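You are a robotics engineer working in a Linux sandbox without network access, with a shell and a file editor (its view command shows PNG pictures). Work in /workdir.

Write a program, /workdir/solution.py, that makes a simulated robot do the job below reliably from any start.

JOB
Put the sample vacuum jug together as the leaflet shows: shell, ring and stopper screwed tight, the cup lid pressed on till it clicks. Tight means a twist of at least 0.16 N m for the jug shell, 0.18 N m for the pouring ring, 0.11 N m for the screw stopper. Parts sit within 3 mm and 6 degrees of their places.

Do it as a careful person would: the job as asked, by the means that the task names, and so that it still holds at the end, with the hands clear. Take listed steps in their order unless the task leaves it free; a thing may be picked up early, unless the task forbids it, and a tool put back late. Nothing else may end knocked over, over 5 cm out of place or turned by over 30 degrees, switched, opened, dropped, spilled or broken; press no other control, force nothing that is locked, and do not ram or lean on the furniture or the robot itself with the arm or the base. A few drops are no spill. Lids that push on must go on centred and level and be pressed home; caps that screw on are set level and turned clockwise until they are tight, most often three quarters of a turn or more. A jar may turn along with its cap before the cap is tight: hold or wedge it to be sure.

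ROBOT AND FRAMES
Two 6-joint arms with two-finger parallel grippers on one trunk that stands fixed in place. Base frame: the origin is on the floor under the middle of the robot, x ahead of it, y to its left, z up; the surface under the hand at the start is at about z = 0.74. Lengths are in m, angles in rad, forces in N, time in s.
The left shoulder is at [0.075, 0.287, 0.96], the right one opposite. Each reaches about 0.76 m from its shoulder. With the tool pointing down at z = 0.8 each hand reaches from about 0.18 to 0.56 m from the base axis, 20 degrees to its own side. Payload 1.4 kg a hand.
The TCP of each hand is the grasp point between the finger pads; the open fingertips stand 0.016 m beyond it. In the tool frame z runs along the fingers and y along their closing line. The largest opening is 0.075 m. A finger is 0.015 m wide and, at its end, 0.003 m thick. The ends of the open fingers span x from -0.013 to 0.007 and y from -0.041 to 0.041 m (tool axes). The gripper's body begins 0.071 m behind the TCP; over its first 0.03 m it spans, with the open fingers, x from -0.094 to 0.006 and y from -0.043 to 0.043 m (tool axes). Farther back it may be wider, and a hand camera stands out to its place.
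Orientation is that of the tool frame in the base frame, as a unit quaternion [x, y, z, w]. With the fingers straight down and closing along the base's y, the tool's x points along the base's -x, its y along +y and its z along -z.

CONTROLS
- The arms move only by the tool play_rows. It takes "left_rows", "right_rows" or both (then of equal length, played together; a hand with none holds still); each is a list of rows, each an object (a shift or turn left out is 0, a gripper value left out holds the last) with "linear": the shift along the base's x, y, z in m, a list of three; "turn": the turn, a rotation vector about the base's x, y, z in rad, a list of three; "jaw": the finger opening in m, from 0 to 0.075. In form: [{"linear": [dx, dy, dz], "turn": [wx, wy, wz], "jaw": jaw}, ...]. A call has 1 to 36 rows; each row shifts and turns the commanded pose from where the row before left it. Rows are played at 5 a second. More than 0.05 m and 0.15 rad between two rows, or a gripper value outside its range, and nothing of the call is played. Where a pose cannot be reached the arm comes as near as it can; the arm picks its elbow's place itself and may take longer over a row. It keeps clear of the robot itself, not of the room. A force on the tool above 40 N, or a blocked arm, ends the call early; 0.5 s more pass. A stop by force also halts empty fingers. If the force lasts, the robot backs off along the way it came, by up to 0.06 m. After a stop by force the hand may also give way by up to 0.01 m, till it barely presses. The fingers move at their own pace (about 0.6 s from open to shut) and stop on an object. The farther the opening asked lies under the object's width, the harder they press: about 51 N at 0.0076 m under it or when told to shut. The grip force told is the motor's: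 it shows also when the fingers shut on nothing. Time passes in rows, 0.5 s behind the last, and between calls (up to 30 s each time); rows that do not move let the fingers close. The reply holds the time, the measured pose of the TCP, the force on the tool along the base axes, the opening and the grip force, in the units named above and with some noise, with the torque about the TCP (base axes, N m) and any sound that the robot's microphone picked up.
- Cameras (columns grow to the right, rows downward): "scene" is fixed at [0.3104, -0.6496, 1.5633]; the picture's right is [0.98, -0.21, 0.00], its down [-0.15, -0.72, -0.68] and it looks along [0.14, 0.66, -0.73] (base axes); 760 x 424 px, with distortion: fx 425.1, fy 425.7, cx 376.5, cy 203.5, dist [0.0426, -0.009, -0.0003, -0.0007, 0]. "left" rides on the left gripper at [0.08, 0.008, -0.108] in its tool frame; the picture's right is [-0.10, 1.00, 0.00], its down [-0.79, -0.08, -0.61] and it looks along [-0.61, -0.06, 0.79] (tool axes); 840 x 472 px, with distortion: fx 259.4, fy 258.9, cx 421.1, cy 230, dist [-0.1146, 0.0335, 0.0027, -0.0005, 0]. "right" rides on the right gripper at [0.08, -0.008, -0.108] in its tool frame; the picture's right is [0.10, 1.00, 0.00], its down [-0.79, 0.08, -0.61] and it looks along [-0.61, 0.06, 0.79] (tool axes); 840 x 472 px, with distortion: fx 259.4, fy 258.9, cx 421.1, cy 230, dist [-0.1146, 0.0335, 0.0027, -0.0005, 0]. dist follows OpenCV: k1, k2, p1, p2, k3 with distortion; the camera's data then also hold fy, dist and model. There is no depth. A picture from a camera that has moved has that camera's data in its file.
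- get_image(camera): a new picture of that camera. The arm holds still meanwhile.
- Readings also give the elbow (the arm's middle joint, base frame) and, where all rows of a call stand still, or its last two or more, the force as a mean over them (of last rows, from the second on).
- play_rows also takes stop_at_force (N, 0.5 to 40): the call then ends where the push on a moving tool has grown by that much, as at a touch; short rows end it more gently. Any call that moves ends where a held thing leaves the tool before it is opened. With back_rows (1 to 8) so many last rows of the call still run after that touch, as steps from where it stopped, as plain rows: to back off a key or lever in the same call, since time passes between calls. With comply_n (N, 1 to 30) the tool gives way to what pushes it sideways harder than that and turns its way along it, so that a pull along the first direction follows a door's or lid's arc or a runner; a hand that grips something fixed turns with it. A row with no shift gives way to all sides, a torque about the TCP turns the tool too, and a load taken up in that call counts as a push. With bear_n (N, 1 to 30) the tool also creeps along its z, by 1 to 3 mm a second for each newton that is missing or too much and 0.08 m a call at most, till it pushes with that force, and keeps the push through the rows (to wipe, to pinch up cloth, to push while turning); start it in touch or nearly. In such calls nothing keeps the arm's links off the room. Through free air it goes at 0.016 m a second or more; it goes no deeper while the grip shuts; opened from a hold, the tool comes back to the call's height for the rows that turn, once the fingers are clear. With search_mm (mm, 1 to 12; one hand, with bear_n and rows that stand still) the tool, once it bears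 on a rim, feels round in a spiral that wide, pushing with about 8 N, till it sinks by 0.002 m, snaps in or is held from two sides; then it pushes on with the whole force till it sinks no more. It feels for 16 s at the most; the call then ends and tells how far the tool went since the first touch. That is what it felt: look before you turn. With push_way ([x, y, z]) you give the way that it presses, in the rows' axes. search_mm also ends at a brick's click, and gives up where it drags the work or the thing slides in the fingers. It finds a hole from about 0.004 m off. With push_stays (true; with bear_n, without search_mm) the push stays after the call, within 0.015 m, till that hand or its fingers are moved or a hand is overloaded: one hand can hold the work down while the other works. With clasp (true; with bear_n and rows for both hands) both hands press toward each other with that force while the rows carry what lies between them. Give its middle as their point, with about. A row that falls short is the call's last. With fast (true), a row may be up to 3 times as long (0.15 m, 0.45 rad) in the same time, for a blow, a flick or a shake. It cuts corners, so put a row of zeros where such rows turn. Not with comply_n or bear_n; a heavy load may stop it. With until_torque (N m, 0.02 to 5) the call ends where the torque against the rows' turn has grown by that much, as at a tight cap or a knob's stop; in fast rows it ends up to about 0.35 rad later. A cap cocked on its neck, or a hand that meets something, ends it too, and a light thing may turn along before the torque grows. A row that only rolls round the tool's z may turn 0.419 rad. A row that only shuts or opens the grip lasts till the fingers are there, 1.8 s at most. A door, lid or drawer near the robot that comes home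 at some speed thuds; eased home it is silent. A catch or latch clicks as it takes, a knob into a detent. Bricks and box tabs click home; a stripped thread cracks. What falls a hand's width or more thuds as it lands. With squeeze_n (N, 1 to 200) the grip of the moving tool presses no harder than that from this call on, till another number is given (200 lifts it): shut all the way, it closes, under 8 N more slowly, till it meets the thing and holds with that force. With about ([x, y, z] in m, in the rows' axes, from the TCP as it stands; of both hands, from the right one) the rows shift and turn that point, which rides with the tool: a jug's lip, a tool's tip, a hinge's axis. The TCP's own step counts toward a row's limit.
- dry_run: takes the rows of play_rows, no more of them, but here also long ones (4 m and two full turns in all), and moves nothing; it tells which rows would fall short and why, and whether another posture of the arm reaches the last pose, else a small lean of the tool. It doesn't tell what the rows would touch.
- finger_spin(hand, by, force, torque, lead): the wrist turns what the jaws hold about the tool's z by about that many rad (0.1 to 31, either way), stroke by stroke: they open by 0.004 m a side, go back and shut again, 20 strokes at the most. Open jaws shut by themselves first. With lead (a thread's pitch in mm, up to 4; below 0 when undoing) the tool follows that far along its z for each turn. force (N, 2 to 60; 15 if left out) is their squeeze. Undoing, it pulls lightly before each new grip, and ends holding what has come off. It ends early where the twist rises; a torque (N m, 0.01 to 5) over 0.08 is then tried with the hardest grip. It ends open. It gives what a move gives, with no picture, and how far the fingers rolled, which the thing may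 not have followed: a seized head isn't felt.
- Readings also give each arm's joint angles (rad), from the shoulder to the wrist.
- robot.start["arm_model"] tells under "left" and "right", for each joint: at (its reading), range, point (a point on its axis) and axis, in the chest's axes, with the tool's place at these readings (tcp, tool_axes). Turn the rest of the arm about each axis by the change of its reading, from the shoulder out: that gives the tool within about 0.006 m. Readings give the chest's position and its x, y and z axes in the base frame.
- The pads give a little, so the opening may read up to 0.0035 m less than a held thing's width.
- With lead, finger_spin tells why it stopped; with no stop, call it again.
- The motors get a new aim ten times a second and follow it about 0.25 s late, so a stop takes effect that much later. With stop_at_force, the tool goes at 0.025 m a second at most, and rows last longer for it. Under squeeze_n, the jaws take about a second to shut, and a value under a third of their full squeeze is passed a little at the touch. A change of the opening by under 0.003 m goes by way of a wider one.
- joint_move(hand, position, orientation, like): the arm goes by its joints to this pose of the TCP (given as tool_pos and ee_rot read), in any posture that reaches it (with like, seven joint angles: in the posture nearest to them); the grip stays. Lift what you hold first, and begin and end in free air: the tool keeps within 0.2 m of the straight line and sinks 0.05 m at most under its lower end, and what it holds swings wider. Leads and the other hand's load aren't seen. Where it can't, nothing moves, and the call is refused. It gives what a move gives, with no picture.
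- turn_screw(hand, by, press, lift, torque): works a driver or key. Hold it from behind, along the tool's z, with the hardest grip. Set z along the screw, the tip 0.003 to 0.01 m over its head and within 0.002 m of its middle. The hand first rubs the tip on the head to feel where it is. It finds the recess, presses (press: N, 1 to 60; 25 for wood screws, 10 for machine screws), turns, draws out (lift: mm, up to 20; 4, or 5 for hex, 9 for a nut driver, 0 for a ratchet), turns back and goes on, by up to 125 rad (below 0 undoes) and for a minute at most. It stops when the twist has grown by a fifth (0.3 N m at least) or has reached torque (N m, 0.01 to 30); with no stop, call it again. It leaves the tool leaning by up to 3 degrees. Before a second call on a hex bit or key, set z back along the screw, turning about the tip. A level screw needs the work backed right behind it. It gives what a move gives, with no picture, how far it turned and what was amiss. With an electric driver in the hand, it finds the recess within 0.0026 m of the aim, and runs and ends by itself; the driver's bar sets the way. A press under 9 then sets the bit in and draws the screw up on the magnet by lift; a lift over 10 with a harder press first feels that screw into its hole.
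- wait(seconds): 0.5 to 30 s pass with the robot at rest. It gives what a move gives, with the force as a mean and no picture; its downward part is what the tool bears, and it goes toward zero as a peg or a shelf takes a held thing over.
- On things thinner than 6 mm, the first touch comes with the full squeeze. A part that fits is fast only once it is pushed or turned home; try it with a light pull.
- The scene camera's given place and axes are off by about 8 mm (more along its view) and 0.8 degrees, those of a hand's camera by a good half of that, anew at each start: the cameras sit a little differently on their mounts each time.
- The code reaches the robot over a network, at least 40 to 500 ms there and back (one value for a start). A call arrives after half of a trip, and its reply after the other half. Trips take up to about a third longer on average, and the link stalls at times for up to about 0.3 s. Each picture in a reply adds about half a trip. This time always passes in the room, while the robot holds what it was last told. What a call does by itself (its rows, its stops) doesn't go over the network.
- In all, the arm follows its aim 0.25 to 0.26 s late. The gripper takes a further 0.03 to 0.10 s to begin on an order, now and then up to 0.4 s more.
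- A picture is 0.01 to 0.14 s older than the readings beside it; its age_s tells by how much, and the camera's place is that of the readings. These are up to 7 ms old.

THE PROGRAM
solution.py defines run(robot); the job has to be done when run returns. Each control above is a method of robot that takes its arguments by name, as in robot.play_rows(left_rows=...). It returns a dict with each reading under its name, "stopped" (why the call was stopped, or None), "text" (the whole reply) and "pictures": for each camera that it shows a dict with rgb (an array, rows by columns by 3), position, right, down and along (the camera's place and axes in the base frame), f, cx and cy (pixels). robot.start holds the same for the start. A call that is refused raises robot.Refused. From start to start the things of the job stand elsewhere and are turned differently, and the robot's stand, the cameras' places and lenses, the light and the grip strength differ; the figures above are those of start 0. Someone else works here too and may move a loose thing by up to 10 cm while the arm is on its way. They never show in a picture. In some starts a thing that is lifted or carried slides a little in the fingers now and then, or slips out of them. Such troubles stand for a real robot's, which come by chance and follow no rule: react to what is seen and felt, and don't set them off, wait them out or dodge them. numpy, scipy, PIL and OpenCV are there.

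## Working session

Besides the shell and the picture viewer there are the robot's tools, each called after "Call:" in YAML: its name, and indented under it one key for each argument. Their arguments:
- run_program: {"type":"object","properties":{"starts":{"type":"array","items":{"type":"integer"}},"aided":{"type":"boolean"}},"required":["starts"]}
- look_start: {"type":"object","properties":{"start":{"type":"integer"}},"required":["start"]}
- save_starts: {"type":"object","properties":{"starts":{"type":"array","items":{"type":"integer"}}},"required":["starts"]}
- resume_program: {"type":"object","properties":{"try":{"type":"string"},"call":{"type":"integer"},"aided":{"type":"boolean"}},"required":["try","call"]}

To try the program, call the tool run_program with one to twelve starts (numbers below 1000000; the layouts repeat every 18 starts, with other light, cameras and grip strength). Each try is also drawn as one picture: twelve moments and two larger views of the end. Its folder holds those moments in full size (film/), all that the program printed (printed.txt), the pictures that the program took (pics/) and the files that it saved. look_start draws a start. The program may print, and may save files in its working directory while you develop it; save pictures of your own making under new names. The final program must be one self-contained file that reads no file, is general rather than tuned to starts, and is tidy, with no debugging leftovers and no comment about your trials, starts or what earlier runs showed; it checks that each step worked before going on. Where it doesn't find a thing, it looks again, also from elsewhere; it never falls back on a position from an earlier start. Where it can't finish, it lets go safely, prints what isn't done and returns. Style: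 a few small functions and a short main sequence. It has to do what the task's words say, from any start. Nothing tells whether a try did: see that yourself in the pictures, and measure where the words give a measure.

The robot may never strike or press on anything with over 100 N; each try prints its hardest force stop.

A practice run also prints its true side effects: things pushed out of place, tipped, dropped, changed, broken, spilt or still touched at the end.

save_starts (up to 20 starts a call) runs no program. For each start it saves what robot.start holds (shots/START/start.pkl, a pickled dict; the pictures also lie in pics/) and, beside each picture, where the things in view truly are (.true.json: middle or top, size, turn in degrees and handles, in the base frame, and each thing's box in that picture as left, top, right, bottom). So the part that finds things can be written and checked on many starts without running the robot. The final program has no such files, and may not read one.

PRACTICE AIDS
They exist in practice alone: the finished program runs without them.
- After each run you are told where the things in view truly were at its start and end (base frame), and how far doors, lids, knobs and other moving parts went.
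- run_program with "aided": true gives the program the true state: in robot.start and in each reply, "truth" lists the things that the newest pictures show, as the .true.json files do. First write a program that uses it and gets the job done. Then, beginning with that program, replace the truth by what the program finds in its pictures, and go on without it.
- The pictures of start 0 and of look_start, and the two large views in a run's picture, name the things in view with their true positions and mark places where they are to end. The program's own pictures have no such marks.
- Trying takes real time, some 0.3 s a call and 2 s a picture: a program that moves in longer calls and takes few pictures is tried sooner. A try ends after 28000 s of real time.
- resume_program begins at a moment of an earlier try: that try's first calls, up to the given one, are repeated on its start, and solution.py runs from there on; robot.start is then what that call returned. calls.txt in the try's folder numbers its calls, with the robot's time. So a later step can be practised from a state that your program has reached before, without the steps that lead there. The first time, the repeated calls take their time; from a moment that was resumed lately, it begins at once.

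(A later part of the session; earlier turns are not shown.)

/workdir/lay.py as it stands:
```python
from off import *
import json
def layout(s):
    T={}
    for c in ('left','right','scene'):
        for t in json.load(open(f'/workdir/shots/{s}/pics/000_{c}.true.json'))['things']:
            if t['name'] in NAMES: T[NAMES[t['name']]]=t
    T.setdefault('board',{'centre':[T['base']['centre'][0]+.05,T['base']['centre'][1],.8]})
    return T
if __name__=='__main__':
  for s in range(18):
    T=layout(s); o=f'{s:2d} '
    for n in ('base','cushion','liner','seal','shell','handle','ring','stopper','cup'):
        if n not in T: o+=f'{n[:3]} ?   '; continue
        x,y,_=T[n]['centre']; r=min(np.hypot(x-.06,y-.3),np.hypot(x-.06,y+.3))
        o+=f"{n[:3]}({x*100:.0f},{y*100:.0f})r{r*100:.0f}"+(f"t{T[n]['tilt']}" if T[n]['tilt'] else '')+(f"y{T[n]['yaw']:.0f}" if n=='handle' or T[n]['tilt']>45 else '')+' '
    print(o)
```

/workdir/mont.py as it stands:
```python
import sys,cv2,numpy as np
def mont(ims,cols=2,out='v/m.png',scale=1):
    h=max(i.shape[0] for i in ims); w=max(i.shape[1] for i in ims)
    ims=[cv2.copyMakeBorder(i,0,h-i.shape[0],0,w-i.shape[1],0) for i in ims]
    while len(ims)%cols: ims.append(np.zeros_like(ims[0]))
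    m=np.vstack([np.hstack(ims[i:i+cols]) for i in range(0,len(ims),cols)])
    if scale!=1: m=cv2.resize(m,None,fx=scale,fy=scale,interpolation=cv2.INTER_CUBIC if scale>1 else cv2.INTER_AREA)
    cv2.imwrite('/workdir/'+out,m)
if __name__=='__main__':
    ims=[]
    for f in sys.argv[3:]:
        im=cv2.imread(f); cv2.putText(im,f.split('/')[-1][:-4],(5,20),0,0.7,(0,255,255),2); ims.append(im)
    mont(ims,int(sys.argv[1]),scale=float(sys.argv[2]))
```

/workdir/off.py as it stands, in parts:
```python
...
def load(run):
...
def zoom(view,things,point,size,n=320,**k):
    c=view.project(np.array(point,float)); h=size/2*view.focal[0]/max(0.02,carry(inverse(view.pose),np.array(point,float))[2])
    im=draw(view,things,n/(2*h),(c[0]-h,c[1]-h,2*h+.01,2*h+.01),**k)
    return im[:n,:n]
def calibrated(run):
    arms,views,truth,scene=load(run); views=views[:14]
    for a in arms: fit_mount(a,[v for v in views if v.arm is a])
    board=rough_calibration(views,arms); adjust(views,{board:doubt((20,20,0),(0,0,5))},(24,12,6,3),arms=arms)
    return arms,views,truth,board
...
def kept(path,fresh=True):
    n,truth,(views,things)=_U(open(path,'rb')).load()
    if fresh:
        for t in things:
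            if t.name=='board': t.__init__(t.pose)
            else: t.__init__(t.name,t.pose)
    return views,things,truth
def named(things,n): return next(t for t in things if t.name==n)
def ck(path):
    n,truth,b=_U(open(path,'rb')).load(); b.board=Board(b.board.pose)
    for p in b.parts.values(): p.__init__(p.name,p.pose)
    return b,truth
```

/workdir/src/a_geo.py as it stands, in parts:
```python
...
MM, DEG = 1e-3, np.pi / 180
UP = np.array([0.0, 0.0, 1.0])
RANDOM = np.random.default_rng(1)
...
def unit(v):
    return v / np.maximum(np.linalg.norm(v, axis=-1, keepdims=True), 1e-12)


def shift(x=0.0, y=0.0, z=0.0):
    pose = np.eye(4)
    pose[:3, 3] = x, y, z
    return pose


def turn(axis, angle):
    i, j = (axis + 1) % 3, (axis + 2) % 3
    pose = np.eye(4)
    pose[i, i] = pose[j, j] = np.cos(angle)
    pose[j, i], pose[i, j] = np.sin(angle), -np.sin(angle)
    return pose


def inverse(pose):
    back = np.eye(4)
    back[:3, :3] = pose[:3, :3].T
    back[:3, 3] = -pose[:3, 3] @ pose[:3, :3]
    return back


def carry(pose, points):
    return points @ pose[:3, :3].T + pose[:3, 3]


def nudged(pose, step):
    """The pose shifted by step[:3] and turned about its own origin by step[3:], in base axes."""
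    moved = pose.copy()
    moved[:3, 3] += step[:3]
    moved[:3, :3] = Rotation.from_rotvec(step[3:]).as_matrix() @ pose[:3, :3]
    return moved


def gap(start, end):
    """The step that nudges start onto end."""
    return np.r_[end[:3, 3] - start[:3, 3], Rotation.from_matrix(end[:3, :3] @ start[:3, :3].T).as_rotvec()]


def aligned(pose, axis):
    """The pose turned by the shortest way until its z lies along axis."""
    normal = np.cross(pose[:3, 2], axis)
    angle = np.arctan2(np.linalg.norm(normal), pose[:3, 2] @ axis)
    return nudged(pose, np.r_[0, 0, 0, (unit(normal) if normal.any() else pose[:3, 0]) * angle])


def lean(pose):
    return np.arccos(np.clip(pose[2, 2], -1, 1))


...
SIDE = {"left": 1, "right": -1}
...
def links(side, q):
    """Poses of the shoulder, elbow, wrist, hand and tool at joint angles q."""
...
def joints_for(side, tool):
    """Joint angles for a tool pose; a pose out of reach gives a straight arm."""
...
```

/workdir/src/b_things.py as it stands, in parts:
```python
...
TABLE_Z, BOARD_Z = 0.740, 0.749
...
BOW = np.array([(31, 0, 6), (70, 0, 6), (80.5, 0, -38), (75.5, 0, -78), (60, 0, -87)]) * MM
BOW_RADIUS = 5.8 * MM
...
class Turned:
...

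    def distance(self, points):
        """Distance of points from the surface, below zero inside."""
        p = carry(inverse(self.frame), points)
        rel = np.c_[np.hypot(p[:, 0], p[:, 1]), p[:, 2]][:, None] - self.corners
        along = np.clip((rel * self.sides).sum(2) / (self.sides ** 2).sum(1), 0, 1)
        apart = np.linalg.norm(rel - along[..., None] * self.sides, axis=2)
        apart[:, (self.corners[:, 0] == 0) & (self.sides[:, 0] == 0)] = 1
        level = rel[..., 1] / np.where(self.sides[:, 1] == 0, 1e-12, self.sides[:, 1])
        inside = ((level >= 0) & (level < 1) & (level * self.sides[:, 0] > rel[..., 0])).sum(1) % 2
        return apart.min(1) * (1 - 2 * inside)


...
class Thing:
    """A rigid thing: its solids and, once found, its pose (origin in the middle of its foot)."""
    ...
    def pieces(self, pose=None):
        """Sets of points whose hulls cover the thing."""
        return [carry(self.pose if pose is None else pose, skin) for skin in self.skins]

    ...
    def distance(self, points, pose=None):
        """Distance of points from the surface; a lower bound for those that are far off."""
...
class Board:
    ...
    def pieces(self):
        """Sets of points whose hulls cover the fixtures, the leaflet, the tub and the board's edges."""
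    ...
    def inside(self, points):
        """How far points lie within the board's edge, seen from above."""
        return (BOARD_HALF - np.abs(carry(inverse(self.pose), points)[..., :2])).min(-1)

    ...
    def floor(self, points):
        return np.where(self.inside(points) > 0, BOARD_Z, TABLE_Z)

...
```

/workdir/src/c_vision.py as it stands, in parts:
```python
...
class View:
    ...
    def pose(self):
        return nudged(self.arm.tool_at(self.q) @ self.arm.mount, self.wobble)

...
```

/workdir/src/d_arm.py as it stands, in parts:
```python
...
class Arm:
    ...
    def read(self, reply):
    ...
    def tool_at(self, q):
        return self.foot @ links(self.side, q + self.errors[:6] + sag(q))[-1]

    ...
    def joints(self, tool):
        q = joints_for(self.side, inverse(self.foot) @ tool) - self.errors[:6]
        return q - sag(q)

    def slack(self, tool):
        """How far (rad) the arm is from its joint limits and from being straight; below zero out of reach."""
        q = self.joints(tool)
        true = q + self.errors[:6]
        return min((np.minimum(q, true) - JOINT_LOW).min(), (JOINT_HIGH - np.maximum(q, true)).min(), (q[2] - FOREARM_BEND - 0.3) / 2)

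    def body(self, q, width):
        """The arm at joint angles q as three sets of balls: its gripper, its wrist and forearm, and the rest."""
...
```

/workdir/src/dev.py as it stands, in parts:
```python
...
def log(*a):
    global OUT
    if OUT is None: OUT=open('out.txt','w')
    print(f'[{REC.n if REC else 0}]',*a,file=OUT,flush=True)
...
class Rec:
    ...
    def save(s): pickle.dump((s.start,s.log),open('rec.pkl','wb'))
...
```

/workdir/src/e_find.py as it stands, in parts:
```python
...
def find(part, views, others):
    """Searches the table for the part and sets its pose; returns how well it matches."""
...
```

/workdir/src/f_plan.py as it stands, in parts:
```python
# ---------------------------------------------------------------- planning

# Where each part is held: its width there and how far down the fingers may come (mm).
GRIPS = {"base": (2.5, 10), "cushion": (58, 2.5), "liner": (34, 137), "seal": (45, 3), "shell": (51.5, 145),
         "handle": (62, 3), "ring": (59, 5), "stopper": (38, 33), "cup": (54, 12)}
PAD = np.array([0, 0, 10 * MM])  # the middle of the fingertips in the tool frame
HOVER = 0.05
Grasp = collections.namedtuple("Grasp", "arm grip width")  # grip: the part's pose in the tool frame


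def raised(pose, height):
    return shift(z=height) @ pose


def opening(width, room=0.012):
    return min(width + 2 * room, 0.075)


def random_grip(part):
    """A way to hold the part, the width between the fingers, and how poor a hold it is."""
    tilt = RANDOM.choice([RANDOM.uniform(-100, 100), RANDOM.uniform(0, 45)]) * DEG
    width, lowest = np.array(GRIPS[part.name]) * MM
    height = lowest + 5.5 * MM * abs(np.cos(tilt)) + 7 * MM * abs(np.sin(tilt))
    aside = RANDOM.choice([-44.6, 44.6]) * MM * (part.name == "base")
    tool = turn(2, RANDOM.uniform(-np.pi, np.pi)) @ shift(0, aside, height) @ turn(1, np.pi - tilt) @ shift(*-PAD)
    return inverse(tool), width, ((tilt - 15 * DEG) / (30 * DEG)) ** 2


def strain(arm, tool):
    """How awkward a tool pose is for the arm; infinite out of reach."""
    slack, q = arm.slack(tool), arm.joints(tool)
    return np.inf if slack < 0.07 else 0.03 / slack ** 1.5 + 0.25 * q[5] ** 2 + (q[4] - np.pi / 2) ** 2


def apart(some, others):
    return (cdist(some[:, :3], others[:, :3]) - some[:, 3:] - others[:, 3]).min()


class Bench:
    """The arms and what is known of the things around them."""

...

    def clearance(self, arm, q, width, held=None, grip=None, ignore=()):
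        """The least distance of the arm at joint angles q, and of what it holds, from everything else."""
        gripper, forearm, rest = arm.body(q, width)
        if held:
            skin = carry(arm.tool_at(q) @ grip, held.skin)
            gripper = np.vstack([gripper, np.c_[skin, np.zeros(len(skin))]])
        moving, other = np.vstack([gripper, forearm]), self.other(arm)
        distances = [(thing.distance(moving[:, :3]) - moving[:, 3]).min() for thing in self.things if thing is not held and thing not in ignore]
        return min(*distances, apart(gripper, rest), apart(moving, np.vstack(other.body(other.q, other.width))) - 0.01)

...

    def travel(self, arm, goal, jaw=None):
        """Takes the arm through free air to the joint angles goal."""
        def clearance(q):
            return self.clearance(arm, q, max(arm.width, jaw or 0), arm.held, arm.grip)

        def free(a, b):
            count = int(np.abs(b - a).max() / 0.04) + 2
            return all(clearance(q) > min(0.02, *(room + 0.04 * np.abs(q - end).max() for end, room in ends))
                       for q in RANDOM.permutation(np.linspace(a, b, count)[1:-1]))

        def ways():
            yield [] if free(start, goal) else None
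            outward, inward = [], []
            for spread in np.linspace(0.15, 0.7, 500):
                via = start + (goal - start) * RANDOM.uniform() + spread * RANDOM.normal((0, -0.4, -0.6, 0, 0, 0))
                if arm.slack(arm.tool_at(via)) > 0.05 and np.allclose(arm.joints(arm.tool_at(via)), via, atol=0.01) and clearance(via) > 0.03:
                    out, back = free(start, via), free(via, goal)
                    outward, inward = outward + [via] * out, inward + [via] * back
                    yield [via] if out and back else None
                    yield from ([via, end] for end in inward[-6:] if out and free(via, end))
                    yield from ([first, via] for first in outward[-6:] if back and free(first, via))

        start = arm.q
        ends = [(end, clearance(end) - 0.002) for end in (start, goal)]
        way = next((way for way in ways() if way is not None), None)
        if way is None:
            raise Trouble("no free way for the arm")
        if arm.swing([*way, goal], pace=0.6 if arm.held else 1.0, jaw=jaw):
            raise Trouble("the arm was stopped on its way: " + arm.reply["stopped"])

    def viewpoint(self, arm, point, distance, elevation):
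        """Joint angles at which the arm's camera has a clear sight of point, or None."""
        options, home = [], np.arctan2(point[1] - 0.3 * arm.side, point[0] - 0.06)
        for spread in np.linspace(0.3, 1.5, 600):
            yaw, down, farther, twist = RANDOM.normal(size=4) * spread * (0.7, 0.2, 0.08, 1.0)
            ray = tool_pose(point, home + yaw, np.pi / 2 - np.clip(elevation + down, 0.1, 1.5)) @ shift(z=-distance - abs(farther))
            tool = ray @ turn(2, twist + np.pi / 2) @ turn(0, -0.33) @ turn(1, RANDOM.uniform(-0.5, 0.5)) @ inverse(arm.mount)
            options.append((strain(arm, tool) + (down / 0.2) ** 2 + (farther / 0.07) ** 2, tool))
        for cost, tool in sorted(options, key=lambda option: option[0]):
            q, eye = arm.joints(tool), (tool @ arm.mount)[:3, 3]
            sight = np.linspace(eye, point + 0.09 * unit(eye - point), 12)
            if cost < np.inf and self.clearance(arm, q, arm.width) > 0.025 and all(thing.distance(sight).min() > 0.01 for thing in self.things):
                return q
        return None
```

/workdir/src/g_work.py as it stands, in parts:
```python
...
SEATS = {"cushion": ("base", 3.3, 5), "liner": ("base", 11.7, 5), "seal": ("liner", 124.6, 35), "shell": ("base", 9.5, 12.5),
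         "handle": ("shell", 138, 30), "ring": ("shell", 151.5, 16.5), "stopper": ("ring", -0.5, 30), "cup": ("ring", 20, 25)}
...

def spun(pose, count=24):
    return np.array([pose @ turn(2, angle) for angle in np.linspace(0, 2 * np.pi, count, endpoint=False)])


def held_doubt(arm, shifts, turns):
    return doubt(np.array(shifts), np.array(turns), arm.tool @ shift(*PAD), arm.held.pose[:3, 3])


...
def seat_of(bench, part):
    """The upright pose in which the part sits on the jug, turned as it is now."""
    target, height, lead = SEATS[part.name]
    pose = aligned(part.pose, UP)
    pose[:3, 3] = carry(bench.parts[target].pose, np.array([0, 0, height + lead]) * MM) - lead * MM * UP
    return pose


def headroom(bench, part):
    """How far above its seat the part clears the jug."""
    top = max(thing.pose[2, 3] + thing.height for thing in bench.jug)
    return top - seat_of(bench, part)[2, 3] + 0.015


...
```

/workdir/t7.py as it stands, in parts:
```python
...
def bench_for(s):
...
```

```bash
cd /workdir && ls runs/010_start25/keep | tr '\n' ' '; grep -A4 "pick base" runs/010_start25/out.txt | cut -c1-170; sed -n '/^\[41[6-9]\]/,/^\[425\] -1/p' runs/011_start25/out.txt | cut -c1-130; cat t20.py; cat > t29.py <<'E'
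from off import *
ims=[]
for f in ('034_hover_base','049_held_base'):
    views,things,truth=kept(f'runs/010_start25/keep/{f}.pkl'); p=named(things,'base')
    ims.append(zoom(views[0],[p],carry(p.pose,p.middle),0.16,450))
cv2.imwrite('v/m.png',np.hstack(ims))
E
python3 t29.py
```

```text
032_survey.pkl 034_hover_base.pkl 049_held_base.pkl 062_done_base.pkl 065_hover_cushion.pkl 080_held_cushion.pkl 083_align_cushion.pkl 086_align_cushion.pkl 103_align_cushion.pkl 107_done_cushion.pkl 110_hover_liner.pkl 124_held_liner.pkl 126_align_liner.pkl 134_align_liner.pkl 149_align_liner.pkl 153_done_liner.pkl 156_hover_seal.pkl 164_held_seal.pkl 166_align_seal.pkl 169_align_seal.pkl 195_align_seal.pkl 199_done_seal.pkl 202_hover_shell.pkl 210_held_shell.pkl 213_align_shell.pkl 221_align_shell.pkl 240_align_shell.pkl 244_done_shell.pkl [34] pick base match 0.5809994173628412 moved [-0.96   0.602  0.358  0.147 -0.034  0.   ] off truth [0.865 0.215 0.358] lean 0.2/0 age 0
[46]  at grasp [ 4.746 -0.438  3.929 -0.532 -0.184 -0.301] [-1.1 -0.4 -0.7] [-1.084 -2.322 -2.268  0.241  0.083  0.226]
[47]  closed 0.0066 58.6 [ 3.622 -0.368  2.948 -0.687 -0.011 -0.256] [-0.28  0.27  1.72]
[49]  held 0.10270869229488445 0.0066 [-3.765 -1.977 -1.334 -3.843  6.947 -0.508] off truth [ 1.533 -1.458 -9.821] lean 9.0/11 age 0
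[56]   sink 3.1 [-0.66  -0.586 -3.358 -0.378 -0.228 -0.098] [-1.  -0.1  1. ] [0.07 0.01 0.01]
[416] -86 [-1.09  -3.273  2.658 -0.132 -0.064 -0.669] [-0.6  0.2 11.1] [-0.01 -0.1  -0.02] 0.01 None
[417] -90 [-1.41  -3.279  2.789 -0.234 -0.12  -0.545] [-0.8  0.7 10.1] [-0.03 -0.11  0.04] 0.17 None
[418] -94 [-1.37  -2.762  2.85  -0.17  -0.01  -0.648] [ 1.4 -0.5 10.4] [-0.07 -0.09  0.04] 0.01 None
[419] -98 [-1.419 -2.749  2.891 -0.173 -0.008 -0.637] [ 0.2 -0.5 10.6] [-0.11 -0.02  0.04] 0.03 None
[420] -102 [-1.873 -3.107  2.927 -0.125  0.022 -0.912] [ 1.4 -2.4 11.1] [-0.04  0.02  0.08] -0.14 None
[421] -106 [-1.456 -2.884  2.885 -0.028  0.079 -0.785] [ 0.8 -1.8 10.9] [0.04 0.11 0.08] -0.09 None
[422] -110 [-1.807 -2.746  3.107 -0.18   0.002 -1.521] [0.2 0.8 8.9] [-0.08 -0.14  0.17] -0.73 None
[423] -114 [-1.917 -2.43   3.061 -0.236  0.105 -1.453] [-0.1  1.5  9.2] [-0.16 -0.02  0.12] -0.73 None
[424] -118 [-1.321 -2.902  2.898 -0.237  0.11  -1.271] [1.9 0.9 8. ] [-0.18 -0.1   0.07] -0.6 None
[425] -122 [-2.79  -3.401  3.041 -0.028  0.087 -1.43 ] [0.7 1.1 9.6] [0.03 0.08 0.15] -0.47 None
from off import *
# usage: t20.py part size keepfiles...
n=sys.argv[1]; size=float(sys.argv[2]); ims=[]
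for f in sys.argv[3:]:
    views,things,truth=kept(f); p=named(things,n)
    for v in views:
        c=carry(p.pose,p.middle)
        ims+=[zoom(v,[],c,size,n=420),zoom(v,things,c,size,n=420)]
mont(ims,4)
```

View /workdir/v/m.png

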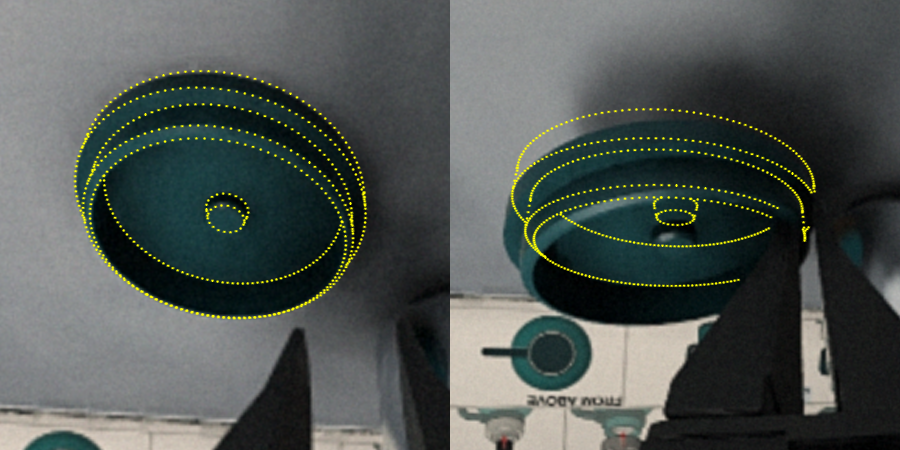

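```bash
cd /workdir && cat > t30.py <<'E'
from off import *
run=sys.argv[1]; lo,hi=int(sys.argv[2]),int(sys.argv[3])
start,calls=pickle.load(open(f'runs/{run}/rec.pkl','rb'))
cmd={h:links(SIDE[h],np.delete(start[h+'_joint angles'],2))[-1] for h in SIDE}
for h in SIDE: cmd[h][:3,3]=start[h+'_tool_pos']
prev={h:None for h in SIDE}
for n,(name,k,r) in enumerate(calls,1):
    if name!='play_rows': continue
    for h in SIDE:
        rows=k.get(h+'_rows')
        if not rows: continue
        c0=cmd[h]
        for row in rows: cmd[h]=nudged(cmd[h],np.r_[row.get('linear',[0,0,0]),row.get('turn',[0,0,0])].astype(float))
        T=links(SIDE[h],np.delete(r[h+'_joint angles'],2))[-1]; T[:3,3]=r[h+'_tool_pos']
        q=joints_for(SIDE[h],T); qc=joints_for(SIDE[h],cmd[h])
        if prev[h] is not None and lo<=n<=hi:
            print(n,h[0],len(rows),'dc',np.round(gap(c0,cmd[h])[:3]/MM,1),'dx',np.round(gap(prev[h][1],T)[:3]/MM,1),'dq',np.round((q-prev[h][0])/DEG,2)[:5],'lag',np.round((qc-q)/DEG,2)[:5])
        prev[h]=q,T
E
python3 t30.py 010_start25 35 46;  python3 t30.py 010_start25 66 78
```

```text
35 l 2 dc [ -1.    0.5 -24.6] dx [  1.7   0.8 -23.8] dq [-0.14  2.37  2.01 -4.79 -0.15] lag [ 0.1   0.21  0.41 -0.44  0.52]
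36 l 1 dc [-0.8  0.3 -2. ] dx [-0.6  0.4 -1.1] dq [ 0.19  0.13  0.05 -0.01  0.75] lag [-0.03  0.22  0.62 -0.71  0.1 ]
37 l 1 dc [-0.4  0.  -1.3] dx [-0.7  0.2 -1.8] dq [-0.02  0.14  0.18 -0.19  0.04] lag [-0.01  0.14  0.67 -0.81  0.06]
38 l 2 dc [ -0.   0. -25.] dx [ -0.2   0.3 -24.4] dq [-0.04  2.72  1.51 -4.24 -0.02] lag [ 0.02  0.32  0.54 -0.85  0.07]
39 l 1 dc [ 0.2 -0.3 -0.5] dx [ 0.5 -0.1  0.1] dq [ 0.01 -0.06  0.16 -0.32  0.01] lag [ 0.05  0.48  0.34 -0.58  0.08]
40 l 1 dc [-0.2 -0.2 -0.6] dx [0. 0. 0.] dq [ 0.   -0.07  0.17 -0.21  0.  ] lag [ 0.08  0.59  0.26 -0.49  0.09]
41 l 1 dc [-0.2 -0.2 -0.6] dx [ 0.8 -0.5  0.1] dq [ 0.08  0.1  -0.19  0.03  0.04] lag [ 0.03  0.53  0.53 -0.64  0.06]
42 l 1 dc [-0.7  0.1 -0.7] dx [-0.1  0.5  0. ] dq [-0.06  0.05 -0.13  0.18 -0.03] lag [ 0.08  0.43  0.93 -1.04  0.09]
43 l 1 dc [-0.6 -0.2 -0.7] dx [ 0.9 -0.7 -0.2] dq [ 0.09 -0.02  0.19 -0.5   0.04] lag [ 0.02  0.42  0.97 -0.74  0.06]
44 l 1 dc [-1.3  0.2 -0.5] dx [ 0.7  2.1 -0.7] dq [-0.26 -0.1   0.54 -0.97 -0.04] lag [ 0.26  0.36  0.88 -0.06  0.09]
45 l 1 dc [-1.8 -1.1 -0.1] dx [-5.1 -0.8 -3.3] dq [ 0.22 -0.1   0.9  -0.1   0.36] lag [ 0.19  0.16  0.57 -0.21 -0.22]
46 l 1 dc [ 1.6 -0.7  2.1] dx [-2.2 -0.6 -0.8] dq [ 0.08  0.05 -0.05  0.59  0.03] lag [ 0.19  0.14 -0.02 -0.19 -0.22]
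66 l 2 dc [ -0.2  -1.2 -25.2] dx [  0.8  -0.6 -23.6] dq [ 0.31  2.74  1.21 -3.66  0.56] lag [ 0.37  0.08  0.67 -0.75  0.49]
67 l 1 dc [-0.5 -1.4 -2. ] dx [ 0.2 -1.8 -1.6] dq [ 0.2   0.03  0.39 -0.53 -0.03] lag [ 0.33  0.1   0.73 -0.72  0.58]
68 l 1 dc [-0.6 -0.3 -1. ] dx [-0.7 -0.8 -1.7] dq [ 0.32 -0.05  0.56 -0.63  0.82] lag [ 0.12  0.18  0.34 -0.23  0.11]
69 l 2 dc [ -0.    0.1 -25. ] dx [  1.6  -0.3 -20.2] dq [ 0.06  2.41  1.13 -3.89 -0.09] lag [ 0.05  0.78  0.48 -0.61  0.19]
70 l 1 dc [-1.2  0.5 -3. ] dx [ 0.   0.1 -1.3] dq [-0.11  0.05  0.3  -0.53 -0.28] lag [ 0.01  1.15  0.11 -0.07  0.35]
71 l 1 dc [-1.2  0.4 -2.2] dx [ 0.4  1.1 -0.2] dq [-0.24  0.19 -0.31  0.17 -0.38] lag [0.18 1.36 0.15 0.11 0.79]
72 l 1 dc [-1.5 -0.3 -2. ] dx [ 1.2 -0.9  0.7] dq [ 0.17  0.15 -0.5   0.48  0.07] lag [ 0.09  1.49  0.59 -0.13  1.02]
73 l 1 dc [-2.3  0.3 -2.5] dx [ 0.3  0.8 -0.7] dq [-0.22  0.07  0.1  -0.35 -0.38] lag [0.29 1.6  0.74 0.15 1.65]
74 l 1 dc [-2.6 -0.1 -2.1] dx [ 0.  -2.9 -2. ] dq [ 0.16 -0.02  0.64 -0.79 -0.54] lag [0.04 1.46 0.99 0.22 2.16]
75 l 1 dc [-2.6  1.8 -0.8] dx [-1.5  2.1 -0.5] dq [-0.33 -0.13  0.39 -0.33 -0.15] lag [0.04 1.36 1.24 0.15 2.2 ]
76 l 1 dc [-1.7  0.5 -0.5] dx [-4.5  1.  -2.9] dq [-0.09 -0.06  0.79 -0.26  0.54] lag [0.   1.24 0.93 0.12 1.63]
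77 l 1 dc [ 1.3 -0.2  1.5] dx [-0.2 -0.1 -0.1] dq [ 0.    0.04 -0.09  0.16  0.  ] lag [0.09 1.21 0.58 0.39 1.65]
78 l 1 dc [0. 0. 0.] dx [-0.1 -1.   0.1] dq [ 0.1  -0.01 -0.04  0.16  0.02] lag [-0.02  1.22  0.62  0.22  1.63]
```

```bash
cd /workdir && grep -A3 "pick cushion" runs/010_start25/out.txt | cut -c1-170; cat > t31.py <<'E'
from off import *
b,truth=ck('runs/010_start25/ck_base.pkl')
start,calls=pickle.load(open(f'runs/010_start25/rec.pkl','rb'))
views,things,truth=kept('runs/010_start25/keep/065_hover_cushion.pkl'); cu=named(things,'cushion')
arm=b.arms[0]
for n in (68,69,70,72,73,74,75,76,77,78,79):
    r=calls[n-1][2]
    if 'left_tool_pos' not in r: continue
    arm.read(r); T=arm.tool
    tips=[carry(T,np.array([x,sd*arm.width/2,0.016])) for sd in (1,-1) for x in (-0.007,0.007)]
    g=arm.body(arm.q,arm.width)[0]
    print(n,arm.width,np.round([(t[2]-BOARD_Z)/MM for t in tips],1),np.round([np.hypot(*(t-cu.pose[:3,3])[:2])/MM for t in tips],1),{t.name:round(float((t.distance(g[:,:3])-g[:,3]).min()/MM),1) for t in things if t.name in('board','liner','shell','ring','cushion')},arm.force,arm.moment)
E
python3 t31.py
```

```text
[65] pick cushion match 0.5681155297064012 moved [-0.399 -0.956 -0.289  0.968  0.589 -0.   ] off truth [ 1.384 -0.936  0.21 ] lean 1.1/0 age 0
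[77]  at grasp [ 2.258 -0.25   2.311  0.551  0.635  0.261] [-1.5 -0.4  2.5] [-11.303   0.932 -12.712   0.187   1.88    0.383]
[78]  closed 0.0552 58.8 [2.38  0.742 2.194 0.649 0.53  0.159] [-0.41 -0.74  3.59]
[80]  held 0.36858998174252716 0.0552 [-1.204 -0.686  0.176  0.224 -0.951  0.026] off truth [1.232 1.154 0.95 ] lean 2.9/3 age 0
68 0.075 [32.6 27.4 30.9 25.7] [38.2 37.4 39.  38. ] {'board': 26.5, 'shell': 70.2, 'cushion': 17.2, 'liner': 12.1, 'ring': 94.0} [-0.1 -0.3 -0.5] [ 0.01  0.   -0.04]
69 0.075 [12.5  7.2 10.8  5.5] [38.2 36.8 39.8 38.3] {'board': 6.3, 'shell': 65.0, 'cushion': 7.6, 'liner': 0.1, 'ring': 79.5} [-1.2  0.   0.9] [-0.03 -0.12 -0.06]
70 0.075 [11.1  5.7  9.7  4.3] [38.2 36.8 39.8 38.3] {'board': 5.1, 'shell': 64.2, 'cushion': 7.6, 'liner': -0.0, 'ring': 78.5} [-3.4 -0.6  3.2] [-0.2  -0.31 -0.1 ]
72 0.075 [11.4  6.  10.4  5. ] [38.8 36.8 40.2 38.2] {'board': 5.8, 'shell': 64.3, 'cushion': 7.6, 'liner': -0.9, 'ring': 79.9} [-2.9 -0.2  3. ] [-0.19 -0.41 -0.1 ]
73 0.075 [10.5  5.1  9.9  4.5] [39.5 37.5 39.7 37.5] {'board': 5.3, 'shell': 62.8, 'cushion': 8.1, 'liner': -0.8, 'ring': 79.7} [-2.9  0.   6.6] [-0.3  -0.57 -0.14]
74 0.075 [8.4 2.9 8.3 2.8] [36.7 34.5 42.5 40.5] {'board': 3.6, 'shell': 64.5, 'cushion': 5.3, 'liner': -1.1, 'ring': 77.0} [-5.8 -0.2  7.2] [-0.38 -0.77 -0.21]
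75 0.075 [7.9 2.4 7.8 2.3] [38.3 36.6 40.1 38.5] {'board': 3.1, 'shell': 61.8, 'cushion': 7.3, 'liner': 0.2, 'ring': 77.8} [-2.5 -0.8  5.6] [-0.28 -0.63 -0.16]
76 0.075 [ 5.2 -0.2  4.6 -0.8] [38.4 38.3 37.8 37.7] {'board': 0.0, 'shell': 59.4, 'cushion': 7.8, 'liner': 1.9, 'ring': 76.2} [0.6 0.7 2.6] [-0.11 -0.01  0.04]
77 0.075 [ 5.  -0.3  4.5 -0.8] [38.2 38.2 37.9 37.8] {'board': -0.0, 'shell': 59.4, 'cushion': 7.9, 'liner': 1.9, 'ring': 76.3} [-1.5 -0.4  2.5] [-0.15 -0.23 -0.09]
78 0.0552 [ 5.  -0.3  4.7 -0.6] [27.5 27.6 29.1 29.1] {'board': 0.2, 'shell': 60.1, 'cushion': -2.4, 'liner': 4.2, 'ring': 75.7} [-0.41 -0.74  3.59] [-0.13 -0.03 -0.04]
79 0.0552 [39.4 34.7 38.8 34.2] [27.4 32.4 28.5 33.2] {'board': 34.9, 'shell': 68.3, 'cushion': 22.6, 'liner': 25.2, 'ring': 102.7} [0.  0.3 0.1] [ 0.02  0.   -0.01]
```

```bash
cd /workdir
python3 - <<'E'
s=open('src/b_things.py').read()
a=s.index('''    def distance(self, points):
        """Distance from the board and its''')
s=s[:a]+'''    def ground(self, points):
        """Distance from the table and the board's plate."""
        return np.minimum(points[:, 2] - TABLE_Z, np.maximum(-self.inside(points), points[:, 2] - BOARD_Z))

    def distance(self, points):
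        """Distance from the fixtures, the leaflet behind the board, the tub beside it and the robot's platform."""
        x, y, z = (carry(inverse(self.pose), points) + (BOARD_Z - TABLE_Z) * UP).T
        leaflet = np.max([(0.172 + 0.7 * z - x) / 1.22, np.abs(y - 0.04) - 0.23, z - 0.27], 0)
        tub = np.max([y + 0.467, x + 0.075, z - 0.1], 0)
        platform = np.maximum(points[:, 0] - 0.164, points[:, 2] - 0.864)
        fixtures = [thing.distance(points, self.pose @ place) for thing, place in self.fixtures]
        return np.min([leaflet, tub, platform, *fixtures], 0)


'''
open('src/b_things.py','w').write(s)

s=open('src/f_plan.py').read()
a=s.index('def strain(')
head='''# ---------------------------------------------------------------- planning

# Where each part is held: its width there and how far down the fingers may come (mm).
GRIPS = {"base": (2.5, 12.5), "cushion": (58, 2.5), "liner": (34.5, 137), "seal": (45, 3), "shell": (51.5, 146),
         "handle": (62, 1), "ring": (59, 7), "stopper": (38.5, 33), "cup": (54, 14)}
PAD = np.array([0, 0, 10 * MM])  # the middle of the fingertips in the tool frame
HOVER = 0.05
Grasp = collections.namedtuple("Grasp", "arm grip width")  # grip: the part's pose in the tool frame


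def raised(pose, height):
    return shift(z=height) @ pose


def backed(tool, distance):
    return tool @ shift(z=-distance)


def spun(pose, count=24):
    return np.array([pose @ turn(2, angle) for angle in np.linspace(0, 2 * np.pi, count, endpoint=False)])


def opening(width, room=0.012):
    return min(width + 2 * room, 0.075)


def grip_on(part, yaw, tilt=0.0):
    """The grip across the part's axis, with the fingers turned by yaw and leaning by tilt."""
    height = GRIPS[part.name][1] * MM + 5.5 * MM * abs(np.cos(tilt)) + 7 * MM * abs(np.sin(tilt))
    aside = RANDOM.choice([-44.6, 44.6]) * MM * (part.name == "base")
    return inverse(turn(2, yaw) @ shift(0, aside, height) @ turn(1, np.pi - tilt) @ shift(*-PAD))


def random_grip(part):
    """A way to hold the part, the width between the fingers, and how poor a hold it is."""
    tilt = RANDOM.choice([RANDOM.uniform(-100, 100), RANDOM.uniform(0, 45)]) * DEG
    if part.name != "handle" or RANDOM.uniform() < 0.5:
        return grip_on(part, RANDOM.uniform(-np.pi, np.pi), tilt), GRIPS[part.name][0] * MM, ((tilt - 15 * DEG) / (35 * DEG)) ** 2
    i = RANDOM.choice([0, 0, 1])
    tube = aligned(shift(*(0.45 * BOW[i] + 0.55 * BOW[i + 1])), unit(BOW[i + 1] - BOW[i]))
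    tool = tube @ turn(2, RANDOM.uniform(-np.pi, np.pi)) @ turn(1, RANDOM.choice([-1, 1]) * RANDOM.uniform(40, 140) * DEG) @ shift(z=-6 * MM)
    return inverse(tool), 2 * BOW_RADIUS, 0.7 + ((np.pi - lean(tool)) / (45 * DEG)) ** 2


'''
s=head+s[a:]
a=s.index('    def clearance('); b=s.index('    def travel(')
s=s[:a]+'''    def distances(self, arm, q, width, held=None, grip=None):
        """How far the arm at joint angles q, with what it holds, is from each thing, the ground and the robot."""
        gripper, forearm, rest = arm.body(q, width)
        if held:
            skin = carry(arm.tool_at(q) @ grip, held.skin)
            gripper = np.vstack([gripper, np.c_[skin, np.zeros(len(skin))]])
        moving, other = np.vstack([gripper, forearm]), self.other(arm)
        return {**{thing: (thing.distance(moving[:, :3]) - moving[:, 3]).min() for thing in self.things if thing is not held},
                "ground": (self.board.ground(moving[:, :3]) - moving[:, 3]).min(),
                "robot": min(apart(gripper, rest), apart(moving, np.vstack(other.body(other.q, other.width))) - 0.01)}

    def clearance(self, arm, q, width, held=None, grip=None):
        return min(self.distances(arm, q, width, held, grip).values())

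    def leeway(self, grasp, part, pose, height, room):
        """The room to spare when the fingers come to the part at pose, open by room a side, and lift it by height."""
        arm, grip, width = grasp
        tool, lying, least = pose @ inverse(grip), part.pose, np.inf
        part.pose = pose
        for way, held in [(backed(tool, d), None) for d in (0, 0.012, 0.028, HOVER)] + [(raised(tool, h), part) for h in np.arange(height, 0, -0.025)]:
            for thing, distance in self.distances(arm, arm.joints(way), opening(width, room), held, grip).items():
                close = thing in ("ground", part) or thing in self.jug and np.linalg.norm((thing.pose - pose)[:2, 3]) < 0.01
                least = min(least, np.inf if close and (held or distance > 0) else distance)
            if least < 0:
                break
        part.pose = lying
        return least

    def plan(self, part, pose, goals, height=HOVER, count=2000):
        """The best grasp that takes the part from pose to one of the goals, entered from height above, and that goal."""
        options = []
        for _ in range(count):
            grip, width, cost = random_grip(part)
            tool = pose @ inverse(grip)
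            for arm in self.arms if tool[2, 2] < -0.2 else ():
                start = strain(arm, tool)
                if start < np.inf and min(arm.slack(raised(tool, HOVER)), arm.slack(backed(tool, HOVER))) > 0.03:
                    for goal in RANDOM.permutation(goals)[:8]:
                        end = goal @ inverse(grip)
                        if end[2, 2] < 0 and strain(arm, end) < np.inf and arm.slack(backed(end, HOVER)) > 0.03:
                            options.append((cost + start + strain(arm, end) + strain(arm, raised(end, height)) / 2, Grasp(arm, grip, width), goal))
        best, starts = (np.inf, None), {}
        for cost, grasp, goal in sorted(options, key=lambda option: option[0]):
            key = (grasp.arm, id(grasp.grip))
            if cost >= best[0] or len(starts) > count / 4:
                break
            if key not in starts:
                starts[key] = crowding(self.leeway(grasp, part, pose, HOVER, 0.012))
            if cost + starts[key] < best[0]:
                cost += starts[key] + crowding(self.leeway(grasp, part, goal, height, 0.005))
                best, starts[key] = min(best, (cost, (grasp, goal)), key=lambda option: option[0]), starts[key] + 0.3
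        log("plan", part.name, len(options), len(starts), best[0]) #D
        return best[1]

    def free_spots(self, part, count):
        """Places for the part on the table, well apart, that are clear and handy for both arms; the best comes first."""
        spots = np.array(list(itertools.product(np.arange(0.26, 0.5, 0.01), np.arange(-0.4, 0.4, 0.01), [0])))
        spots[:, 2] = self.board.floor(spots)
        others = np.vstack([piece for thing in self.things if thing is not part for piece in thing.pieces()] + [[(0.16, y, 0) for y in spots[:80, 1]]])
        room = cdist(spots[:, :2], others[:, :2]).min(1) - part.size
        reach = cdist(spots[:, :2], [(0.06, 0.3), (0.06, -0.3)])
        cost = np.where(room > 0.008, reach.max(1) + 4 * np.maximum(0.28 - reach.min(1), 0) + 3 * np.maximum(0.055 - room, 0), np.inf)
        best = []
        while len(best) < count and cost.min() < np.inf:
            best.append(spots[cost.argmin()])
            cost[np.linalg.norm(spots - best[-1], axis=1) < 0.1] = np.inf
        return best

'''+s[b:]
s=s.replace('''def apart(some''','''def crowding(leeway):
    return np.inf if leeway < 2 * MM else (max(0.016 - leeway, 0) / 0.005) ** 2


def apart(some''')
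s=s.replace("all(thing.distance(sight).min() > 0.01 for thing in self.things)","all(thing.distance(sight).min() > 0.01 for thing in self.things)")
open('src/f_plan.py','w').write(s)
s=open('src/g_work.py').read()
a=s.index('def spun('); b=s.index('def held_doubt')
s=s[:a]+s[b:]
open('src/g_work.py','w').write(s)
E
cat t7.py; grep -n "handle" runs/010_start25/out.txt; python3 - <<'E'
import json
for s in (0,1,2,3,7,11):
    t=json.load(open(f'/workdir/shots/{s}/pics/000_scene.true.json'))
    for x in (t if isinstance(t,list) else t['things']):
        if 'handle' in x['name']: print(s,x)
E
```

```text
from lay import *
st=pickle.load(open('shots/0/start.pkl','rb'))
def bench_for(s):
    T=layout(s); b=Bench(Fake(st)); b.board=Board(shift(*T['board']['centre'][:2],BOARD_Z))
    for a in b.arms: a.q=PARKED.copy()
    for n in COLOURS:
        if n=='handle' or n not in T: continue
        t=T[n]; p=Thing(n); c=np.array(t['centre'])
        if t['tilt']>45: p.pose=shift(*c)@turn(2,t['yaw']*DEG)@turn(1,np.pi/2)@shift(z=-p.height/2)
        else: p.pose=shift(*c)@turn(1,-t['tilt']*DEG)@shift(z=-p.height/2)
        b.parts[n]=p
    return b
if __name__=='__main__':
  for s in range(18):
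    b=bench_for(s)
    X=np.array(list(itertools.product(np.arange(0.26,0.335,0.01),np.arange(-0.2,0.2,0.01))))
    r=np.max([np.hypot(X[:,0]-.06,X[:,1]-.3*sd) for sd in (1,-1)],0)
    d=np.min([np.linalg.norm(X-carry(p.pose,p.middle)[:2],axis=1) for n,p in b.parts.items() if n!='base'],0)
    o=''
    for need in (0.10,0.125,0.15):
        i=np.argmin(r+10*(d<need)); o+=f'  need {need}: {X[i]} r{r[i]:.2f} d{d[i]:.2f}'
    print(s,o)
9:[32]   find handle True 2853 [0.64 0.55 0.36 0.65]
18:[32] handle 0.65 [ 0.383 -0.45  -1.207] lean 43.7/44 age 0
0 {'name': 'jug handle', 'centre': [0.682, -0.24, 0.767], 'size': [0.118, 0.062, 0.105], 'yaw': 129.0, 'tilt': 92, 'foot_top_z': [0.722, 0.813], 'box': [472, 280, 542, 314]}
1 {'name': 'jug handle', 'centre': [0.729, 0.047, 0.765], 'size': [0.118, 0.062, 0.105], 'yaw': -110.0, 'tilt': 90, 'foot_top_z': [0.723, 0.808], 'box': [461, 194, 506, 232]}
2 {'name': 'jug handle', 'centre': [0.605, -0.312, 0.763], 'size': [0.118, 0.062, 0.105], 'yaw': 49.0, 'tilt': 44, 'foot_top_z': [0.685, 0.842], 'box': [483, 136, 526, 182]}
3 {'name': 'jug handle', 'centre': [0.524, -0.342, 0.763], 'size': [0.118, 0.062, 0.105], 'yaw': -27.0, 'tilt': 44, 'foot_top_z': [0.684, 0.842], 'box': [455, 287, 530, 326]}
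7 {'name': 'jug handle', 'centre': [0.63, -0.086, 0.763], 'size': [0.118, 0.062, 0.105], 'yaw': 77.0, 'tilt': 44, 'foot_top_z': [0.685, 0.842], 'box': [493, 300, 539, 374]}
11 {'name': 'jug handle', 'centre': [0.387, 0.187, 0.792], 'size': [0.118, 0.062, 0.105], 'yaw': 142.0, 'tilt': 145, 'foot_top_z': [0.718, 0.866], 'box': [351, 202, 393, 222]}
```

```bash
cd /workdir && cat > t32.py <<'E'
from t7 import *
def rest(p,b):
    pts=carry(p.pose,p.skin); p.pose[2,3]+=(b.board.floor(pts)-pts[:,2]).max()
def handle_for(b,t,flip=1):
    p=Thing('handle')
    if t['tilt']<60: R=turn(2,t['yaw']*DEG)@turn(1,-43.7*DEG)
    else:
        R=turn(2,t['yaw']*DEG)@turn(0,flip*np.pi/2)
        best=None
        for a in np.arange(0,30,1.):
            for c in np.arange(-20,20,1.):
                M=R@turn(2,-flip*a*DEG)@turn(0,c*DEG); z=carry(M,p.skin)[:,2]; h=carry(M,np.array([.035,0,-.015]))[2]-z.min()
                if best is None or h<best[0]: best=(h,M)
        R=best[1]
    p.pose=shift(*t['centre'])@R@shift(*-p.middle); rest(p,b); return p
def desc(b,part,res):
    if res is None: return 'NONE'
    g,goal=res
    return f"{g.arm.name[0]}{180-lean(part.pose@inverse(g.grip))/DEG:.0f}/{180-lean(goal@inverse(g.grip))/DEG:.0f}"+('t' if g.width<.02 and part.name=='handle' else '')
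COST=[0]
def log(*a):
    if a[0]=='plan': COST[0]=a[-1]
if __name__=='__main__':
  import off; off.log=log
  for s in map(int,sys.argv[1:]):
    b=bench_for(s); T=layout(s); b.parts['handle']=handle_for(b,T['handle'],1-2*(s%2)); t0=time.time()
    base=b.parts['base']; spots=b.free_spots(base,1); res=b.plan(base,base.pose,spun(shift(*spots[0])))
    o=f"{s} {spots[0][:2]} base {desc(b,base,res)} c{COST[0]:.1f}"; base.pose=shift(*spots[0]); b.jug.append(base)
    for n in SEATS:
        p=b.parts[n]; res=b.plan(p,p.pose,spun(seat_of(b,p)),headroom(b,p)); o+=f" {n[:3]} {desc(b,p,res)} c{COST[0]:.1f}"
        p.pose=res[1] if res else seat_of(b,p); b.jug.append(p)
    print(o,f'{time.time()-t0:.0f}s',flush=True)
E
export OMP_NUM_THREADS=1; (python3 t32.py 0 1 2 3 4 5 6 7 8 > /tmp/a.txt 2>&1 & python3 t32.py 9 10 11 12 13 14 15 16 17 > /tmp/b.txt 2>&1; wait); cat /tmp/a.txt /tmp/b.txt
```

```text
0 [0.26 0.05] base r19/19 c0.2 cus l13/13 c0.1 lin l37/37 c0.8 sea l11/11 c0.3 she l29/29 c0.4 han NONE cinf rin r21/21 c0.3 sto r24/24 c0.3 cup r20/20 c0.3 32s
1 [ 0.26 -0.01] base l31/31 c0.5 cus l13/13 c0.2 lin l39/39 c0.8 sea l17/17 c0.2 she l30/30 c0.4 han NONE cinf rin r21/21 c0.2 sto r18/18 c0.2 cup r18/18 c0.2 28s
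2 [0.27 0.07] base r19/19 c0.2 cus l15/15 c0.2 lin l28/28 c0.4 sea r17/17 c0.3 she l31/26 c0.3 han r31/23 c1.6 rin r29/19 c0.2 sto r28/28 c0.5 cup r26/26 c0.3 34s
3 [0.27 0.  ] base r24/24 c0.2 cus l17/8 c0.2 lin l22/22 c0.3 sea l21/21 c0.2 she l36/29 c0.4 han r58/16 c0.3 rin r39/39 c0.8 sto r4/4 c5.8 cup r15/15 c0.3 27s
4 [0.27 0.  ] base r17/17 c0.2 cus l28/28 c0.7 lin r41/41 c0.9 sea l20/20 c0.2 she l34/27 c0.4 han r33/76t c8.8 rin r22/22 c0.3 sto r12/12 c0.3 cup r25/25 c0.8 31s
5 [0.27 0.  ] base l19/19 c0.2 cus l22/22 c0.2 lin l27/27 c0.4 sea l16/16 c0.2 she l38/32 c0.5 han NONE cinf rin l17/17 c0.3 sto r23/23 c6.6 cup r6/6 c0.7 37s
6 [0.27 0.  ] base r19/19 c0.2 cus r16/16 c0.1 lin l47/43 c1.1 sea r34/14 c0.2 she l29/29 c0.4 han r32/63 c2.8 rin r15/15 c0.2 sto r24/24 c0.2 cup r21/21 c0.2 37s
7 [0.27 0.  ] base l21/21 c0.4 cus l18/18 c0.4 lin l30/30 c0.5 sea r20/20 c0.2 she l32/32 c0.5 han r55/12t c2.7 rin l13/13 c0.2 sto l18/18 c0.2 cup l23/23 c0.2 36s
8 [0.26 0.02] base l25/25 c0.5 cus r12/12 c0.2 lin l21/21 c0.3 sea r23/23 c0.2 she l36/29 c0.4 han NONE cinf rin r25/25 c0.3 sto r18/18 c0.2 cup r15/15 c0.2 48s
9 [ 0.27 -0.04] base l21/21 c0.2 cus l16/16 c0.2 lin l16/16 c0.2 sea l18/18 c0.2 she l39/39 c0.9 han r28/22t c2.1 rin l26/26 c2.8 sto l20/20 c0.2 cup r18/18 c0.2 38s
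10 [0.27 0.  ] base r19/19 c0.2 cus l6/6 c0.3 lin l20/20 c0.2 sea l29/29 c0.5 she l32/26 c0.3 han r56/14 c0.3 rin r26/15 c0.2 sto r34/34 c0.6 cup r11/11 c0.4 31s
11 [0.27 0.  ] base l21/21 c0.2 cus l14/14 c0.1 lin l32/32 c0.5 sea l20/20 c0.2 she l38/38 c0.9 han NONE cinf rin l44/44 c1.9 sto l17/17 c0.2 cup l48/48 c1.2 24s
12 [0.27 0.  ] base l18/18 c0.3 cus l26/16 c0.1 lin NONE cinf sea r20/20 c0.2 she l29/29 c0.5 han NONE cinf rin r17/17 c0.5 sto r24/24 c0.5 cup r22/22 c0.3 31s
13 [0.26 0.  ] base r21/21 c0.2 cus l16/16 c0.3 lin l34/34 c0.5 sea r16/16 c0.1 she l38/29 c0.4 han r56/62t c4.7 rin r23/23 c0.3 sto r17/17 c0.2 cup r17/17 c0.3 30s
14 [0.27 0.07] base r23/23 c0.3 cus r27/27 c0.4 lin l24/24 c0.4 sea r15/15 c0.2 she l27/27 c0.4 han r32/50 c1.6 rin NONE cinf sto r27/27 c0.4 cup l43/43 c2.5 36s
15 [0.27 0.11] base r20/20 c0.2 cus r17/17 c0.2 lin l36/36 c0.8 sea l21/21 c0.2 she l25/25 c0.4 han r36/14t c2.0 rin r18/18 c0.3 sto l22/22 c0.2 cup r36/21 c0.5 38s
16 [0.27 0.  ] base l17/17 c0.2 cus l9/9 c0.2 lin l43/47 c1.4 sea r4/4 c0.5 she l28/28 c0.4 han NONE cinf rin r17/17 c0.4 sto r13/13 c0.7 cup l52/52 c4.9 40s
17 [0.26 0.  ] base l18/18 c0.3 cus r28/16 c0.2 lin l14/14 c0.2 sea l20/20 c0.2 she l28/28 c0.4 han r26/59t c4.0 rin r11/11 c0.4 sto r36/36 c0.7 cup r18/18 c0.2 48s
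```

```bash
cd /workdir && cat > t33.py <<'E'
from t32 import *
b=bench_for(0)
for fl in (1,-1):
    p=handle_for(b,dict(layout(0)['handle'],yaw=0),fl); print(Rotation.from_matrix(p.pose[:3,:3]).as_euler('ZYX',degrees=True),p.pose[:3,3],carry(p.pose,BOW)[:,2]-BOARD_Z)
views,things,truth=kept('runs/010_start25/keep/032_survey.pkl'); p=named(things,'handle'); print(Rotation.from_matrix(p.pose[:3,:3]).as_euler('ZYX',degrees=True),p.pose[:3,3])
for run in ('004_start0','004_start11'):
    arms,views,truth,board=calibrated(run); p=Thing('handle'); m=find(p,views,[board]); print(run,m,Rotation.from_matrix(p.pose[:3,:3]).as_euler('ZYX',degrees=True),p.pose[:3,3],carry(p.pose,BOW)[:,2]-BOARD_Z,truth['handle'])
    np.save(f'handle_{run}.npy',p.pose)
E
python3 t33.py
```

```text
[ 0. 19. 91.] [ 0.655 -0.28   0.78 ] [0.021 0.008 0.006 0.008 0.013]
[  0.  19. -91.] [ 0.655 -0.2    0.78 ] [0.021 0.008 0.006 0.008 0.013]
[ 76.663 -43.662  -0.497] [ 0.619 -0.133  0.772]
004_start0 0.22655264047475962 [-160.17   -15.088 -143.083] [ 0.504 -0.05   0.778] [0.033 0.043 0.079 0.109 0.112] {'name': 'jug handle', 'centre': [0.682, -0.24, 0.767], 'size': [0.118, 0.062, 0.105], 'yaw': 129.0, 'tilt': 92, 'foot_top_z': [0.722, 0.813]}
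004_start11 0.6693161528505489 [141.779  15.239 148.905] [0.427 0.18  0.768] [ 0.006 -0.004  0.029  0.064  0.075] {'name': 'jug handle', 'centre': [0.387, 0.187, 0.792], 'size': [0.118, 0.062, 0.105], 'yaw': 142.0, 'tilt': 145, 'foot_top_z': [0.718, 0.866]}
```

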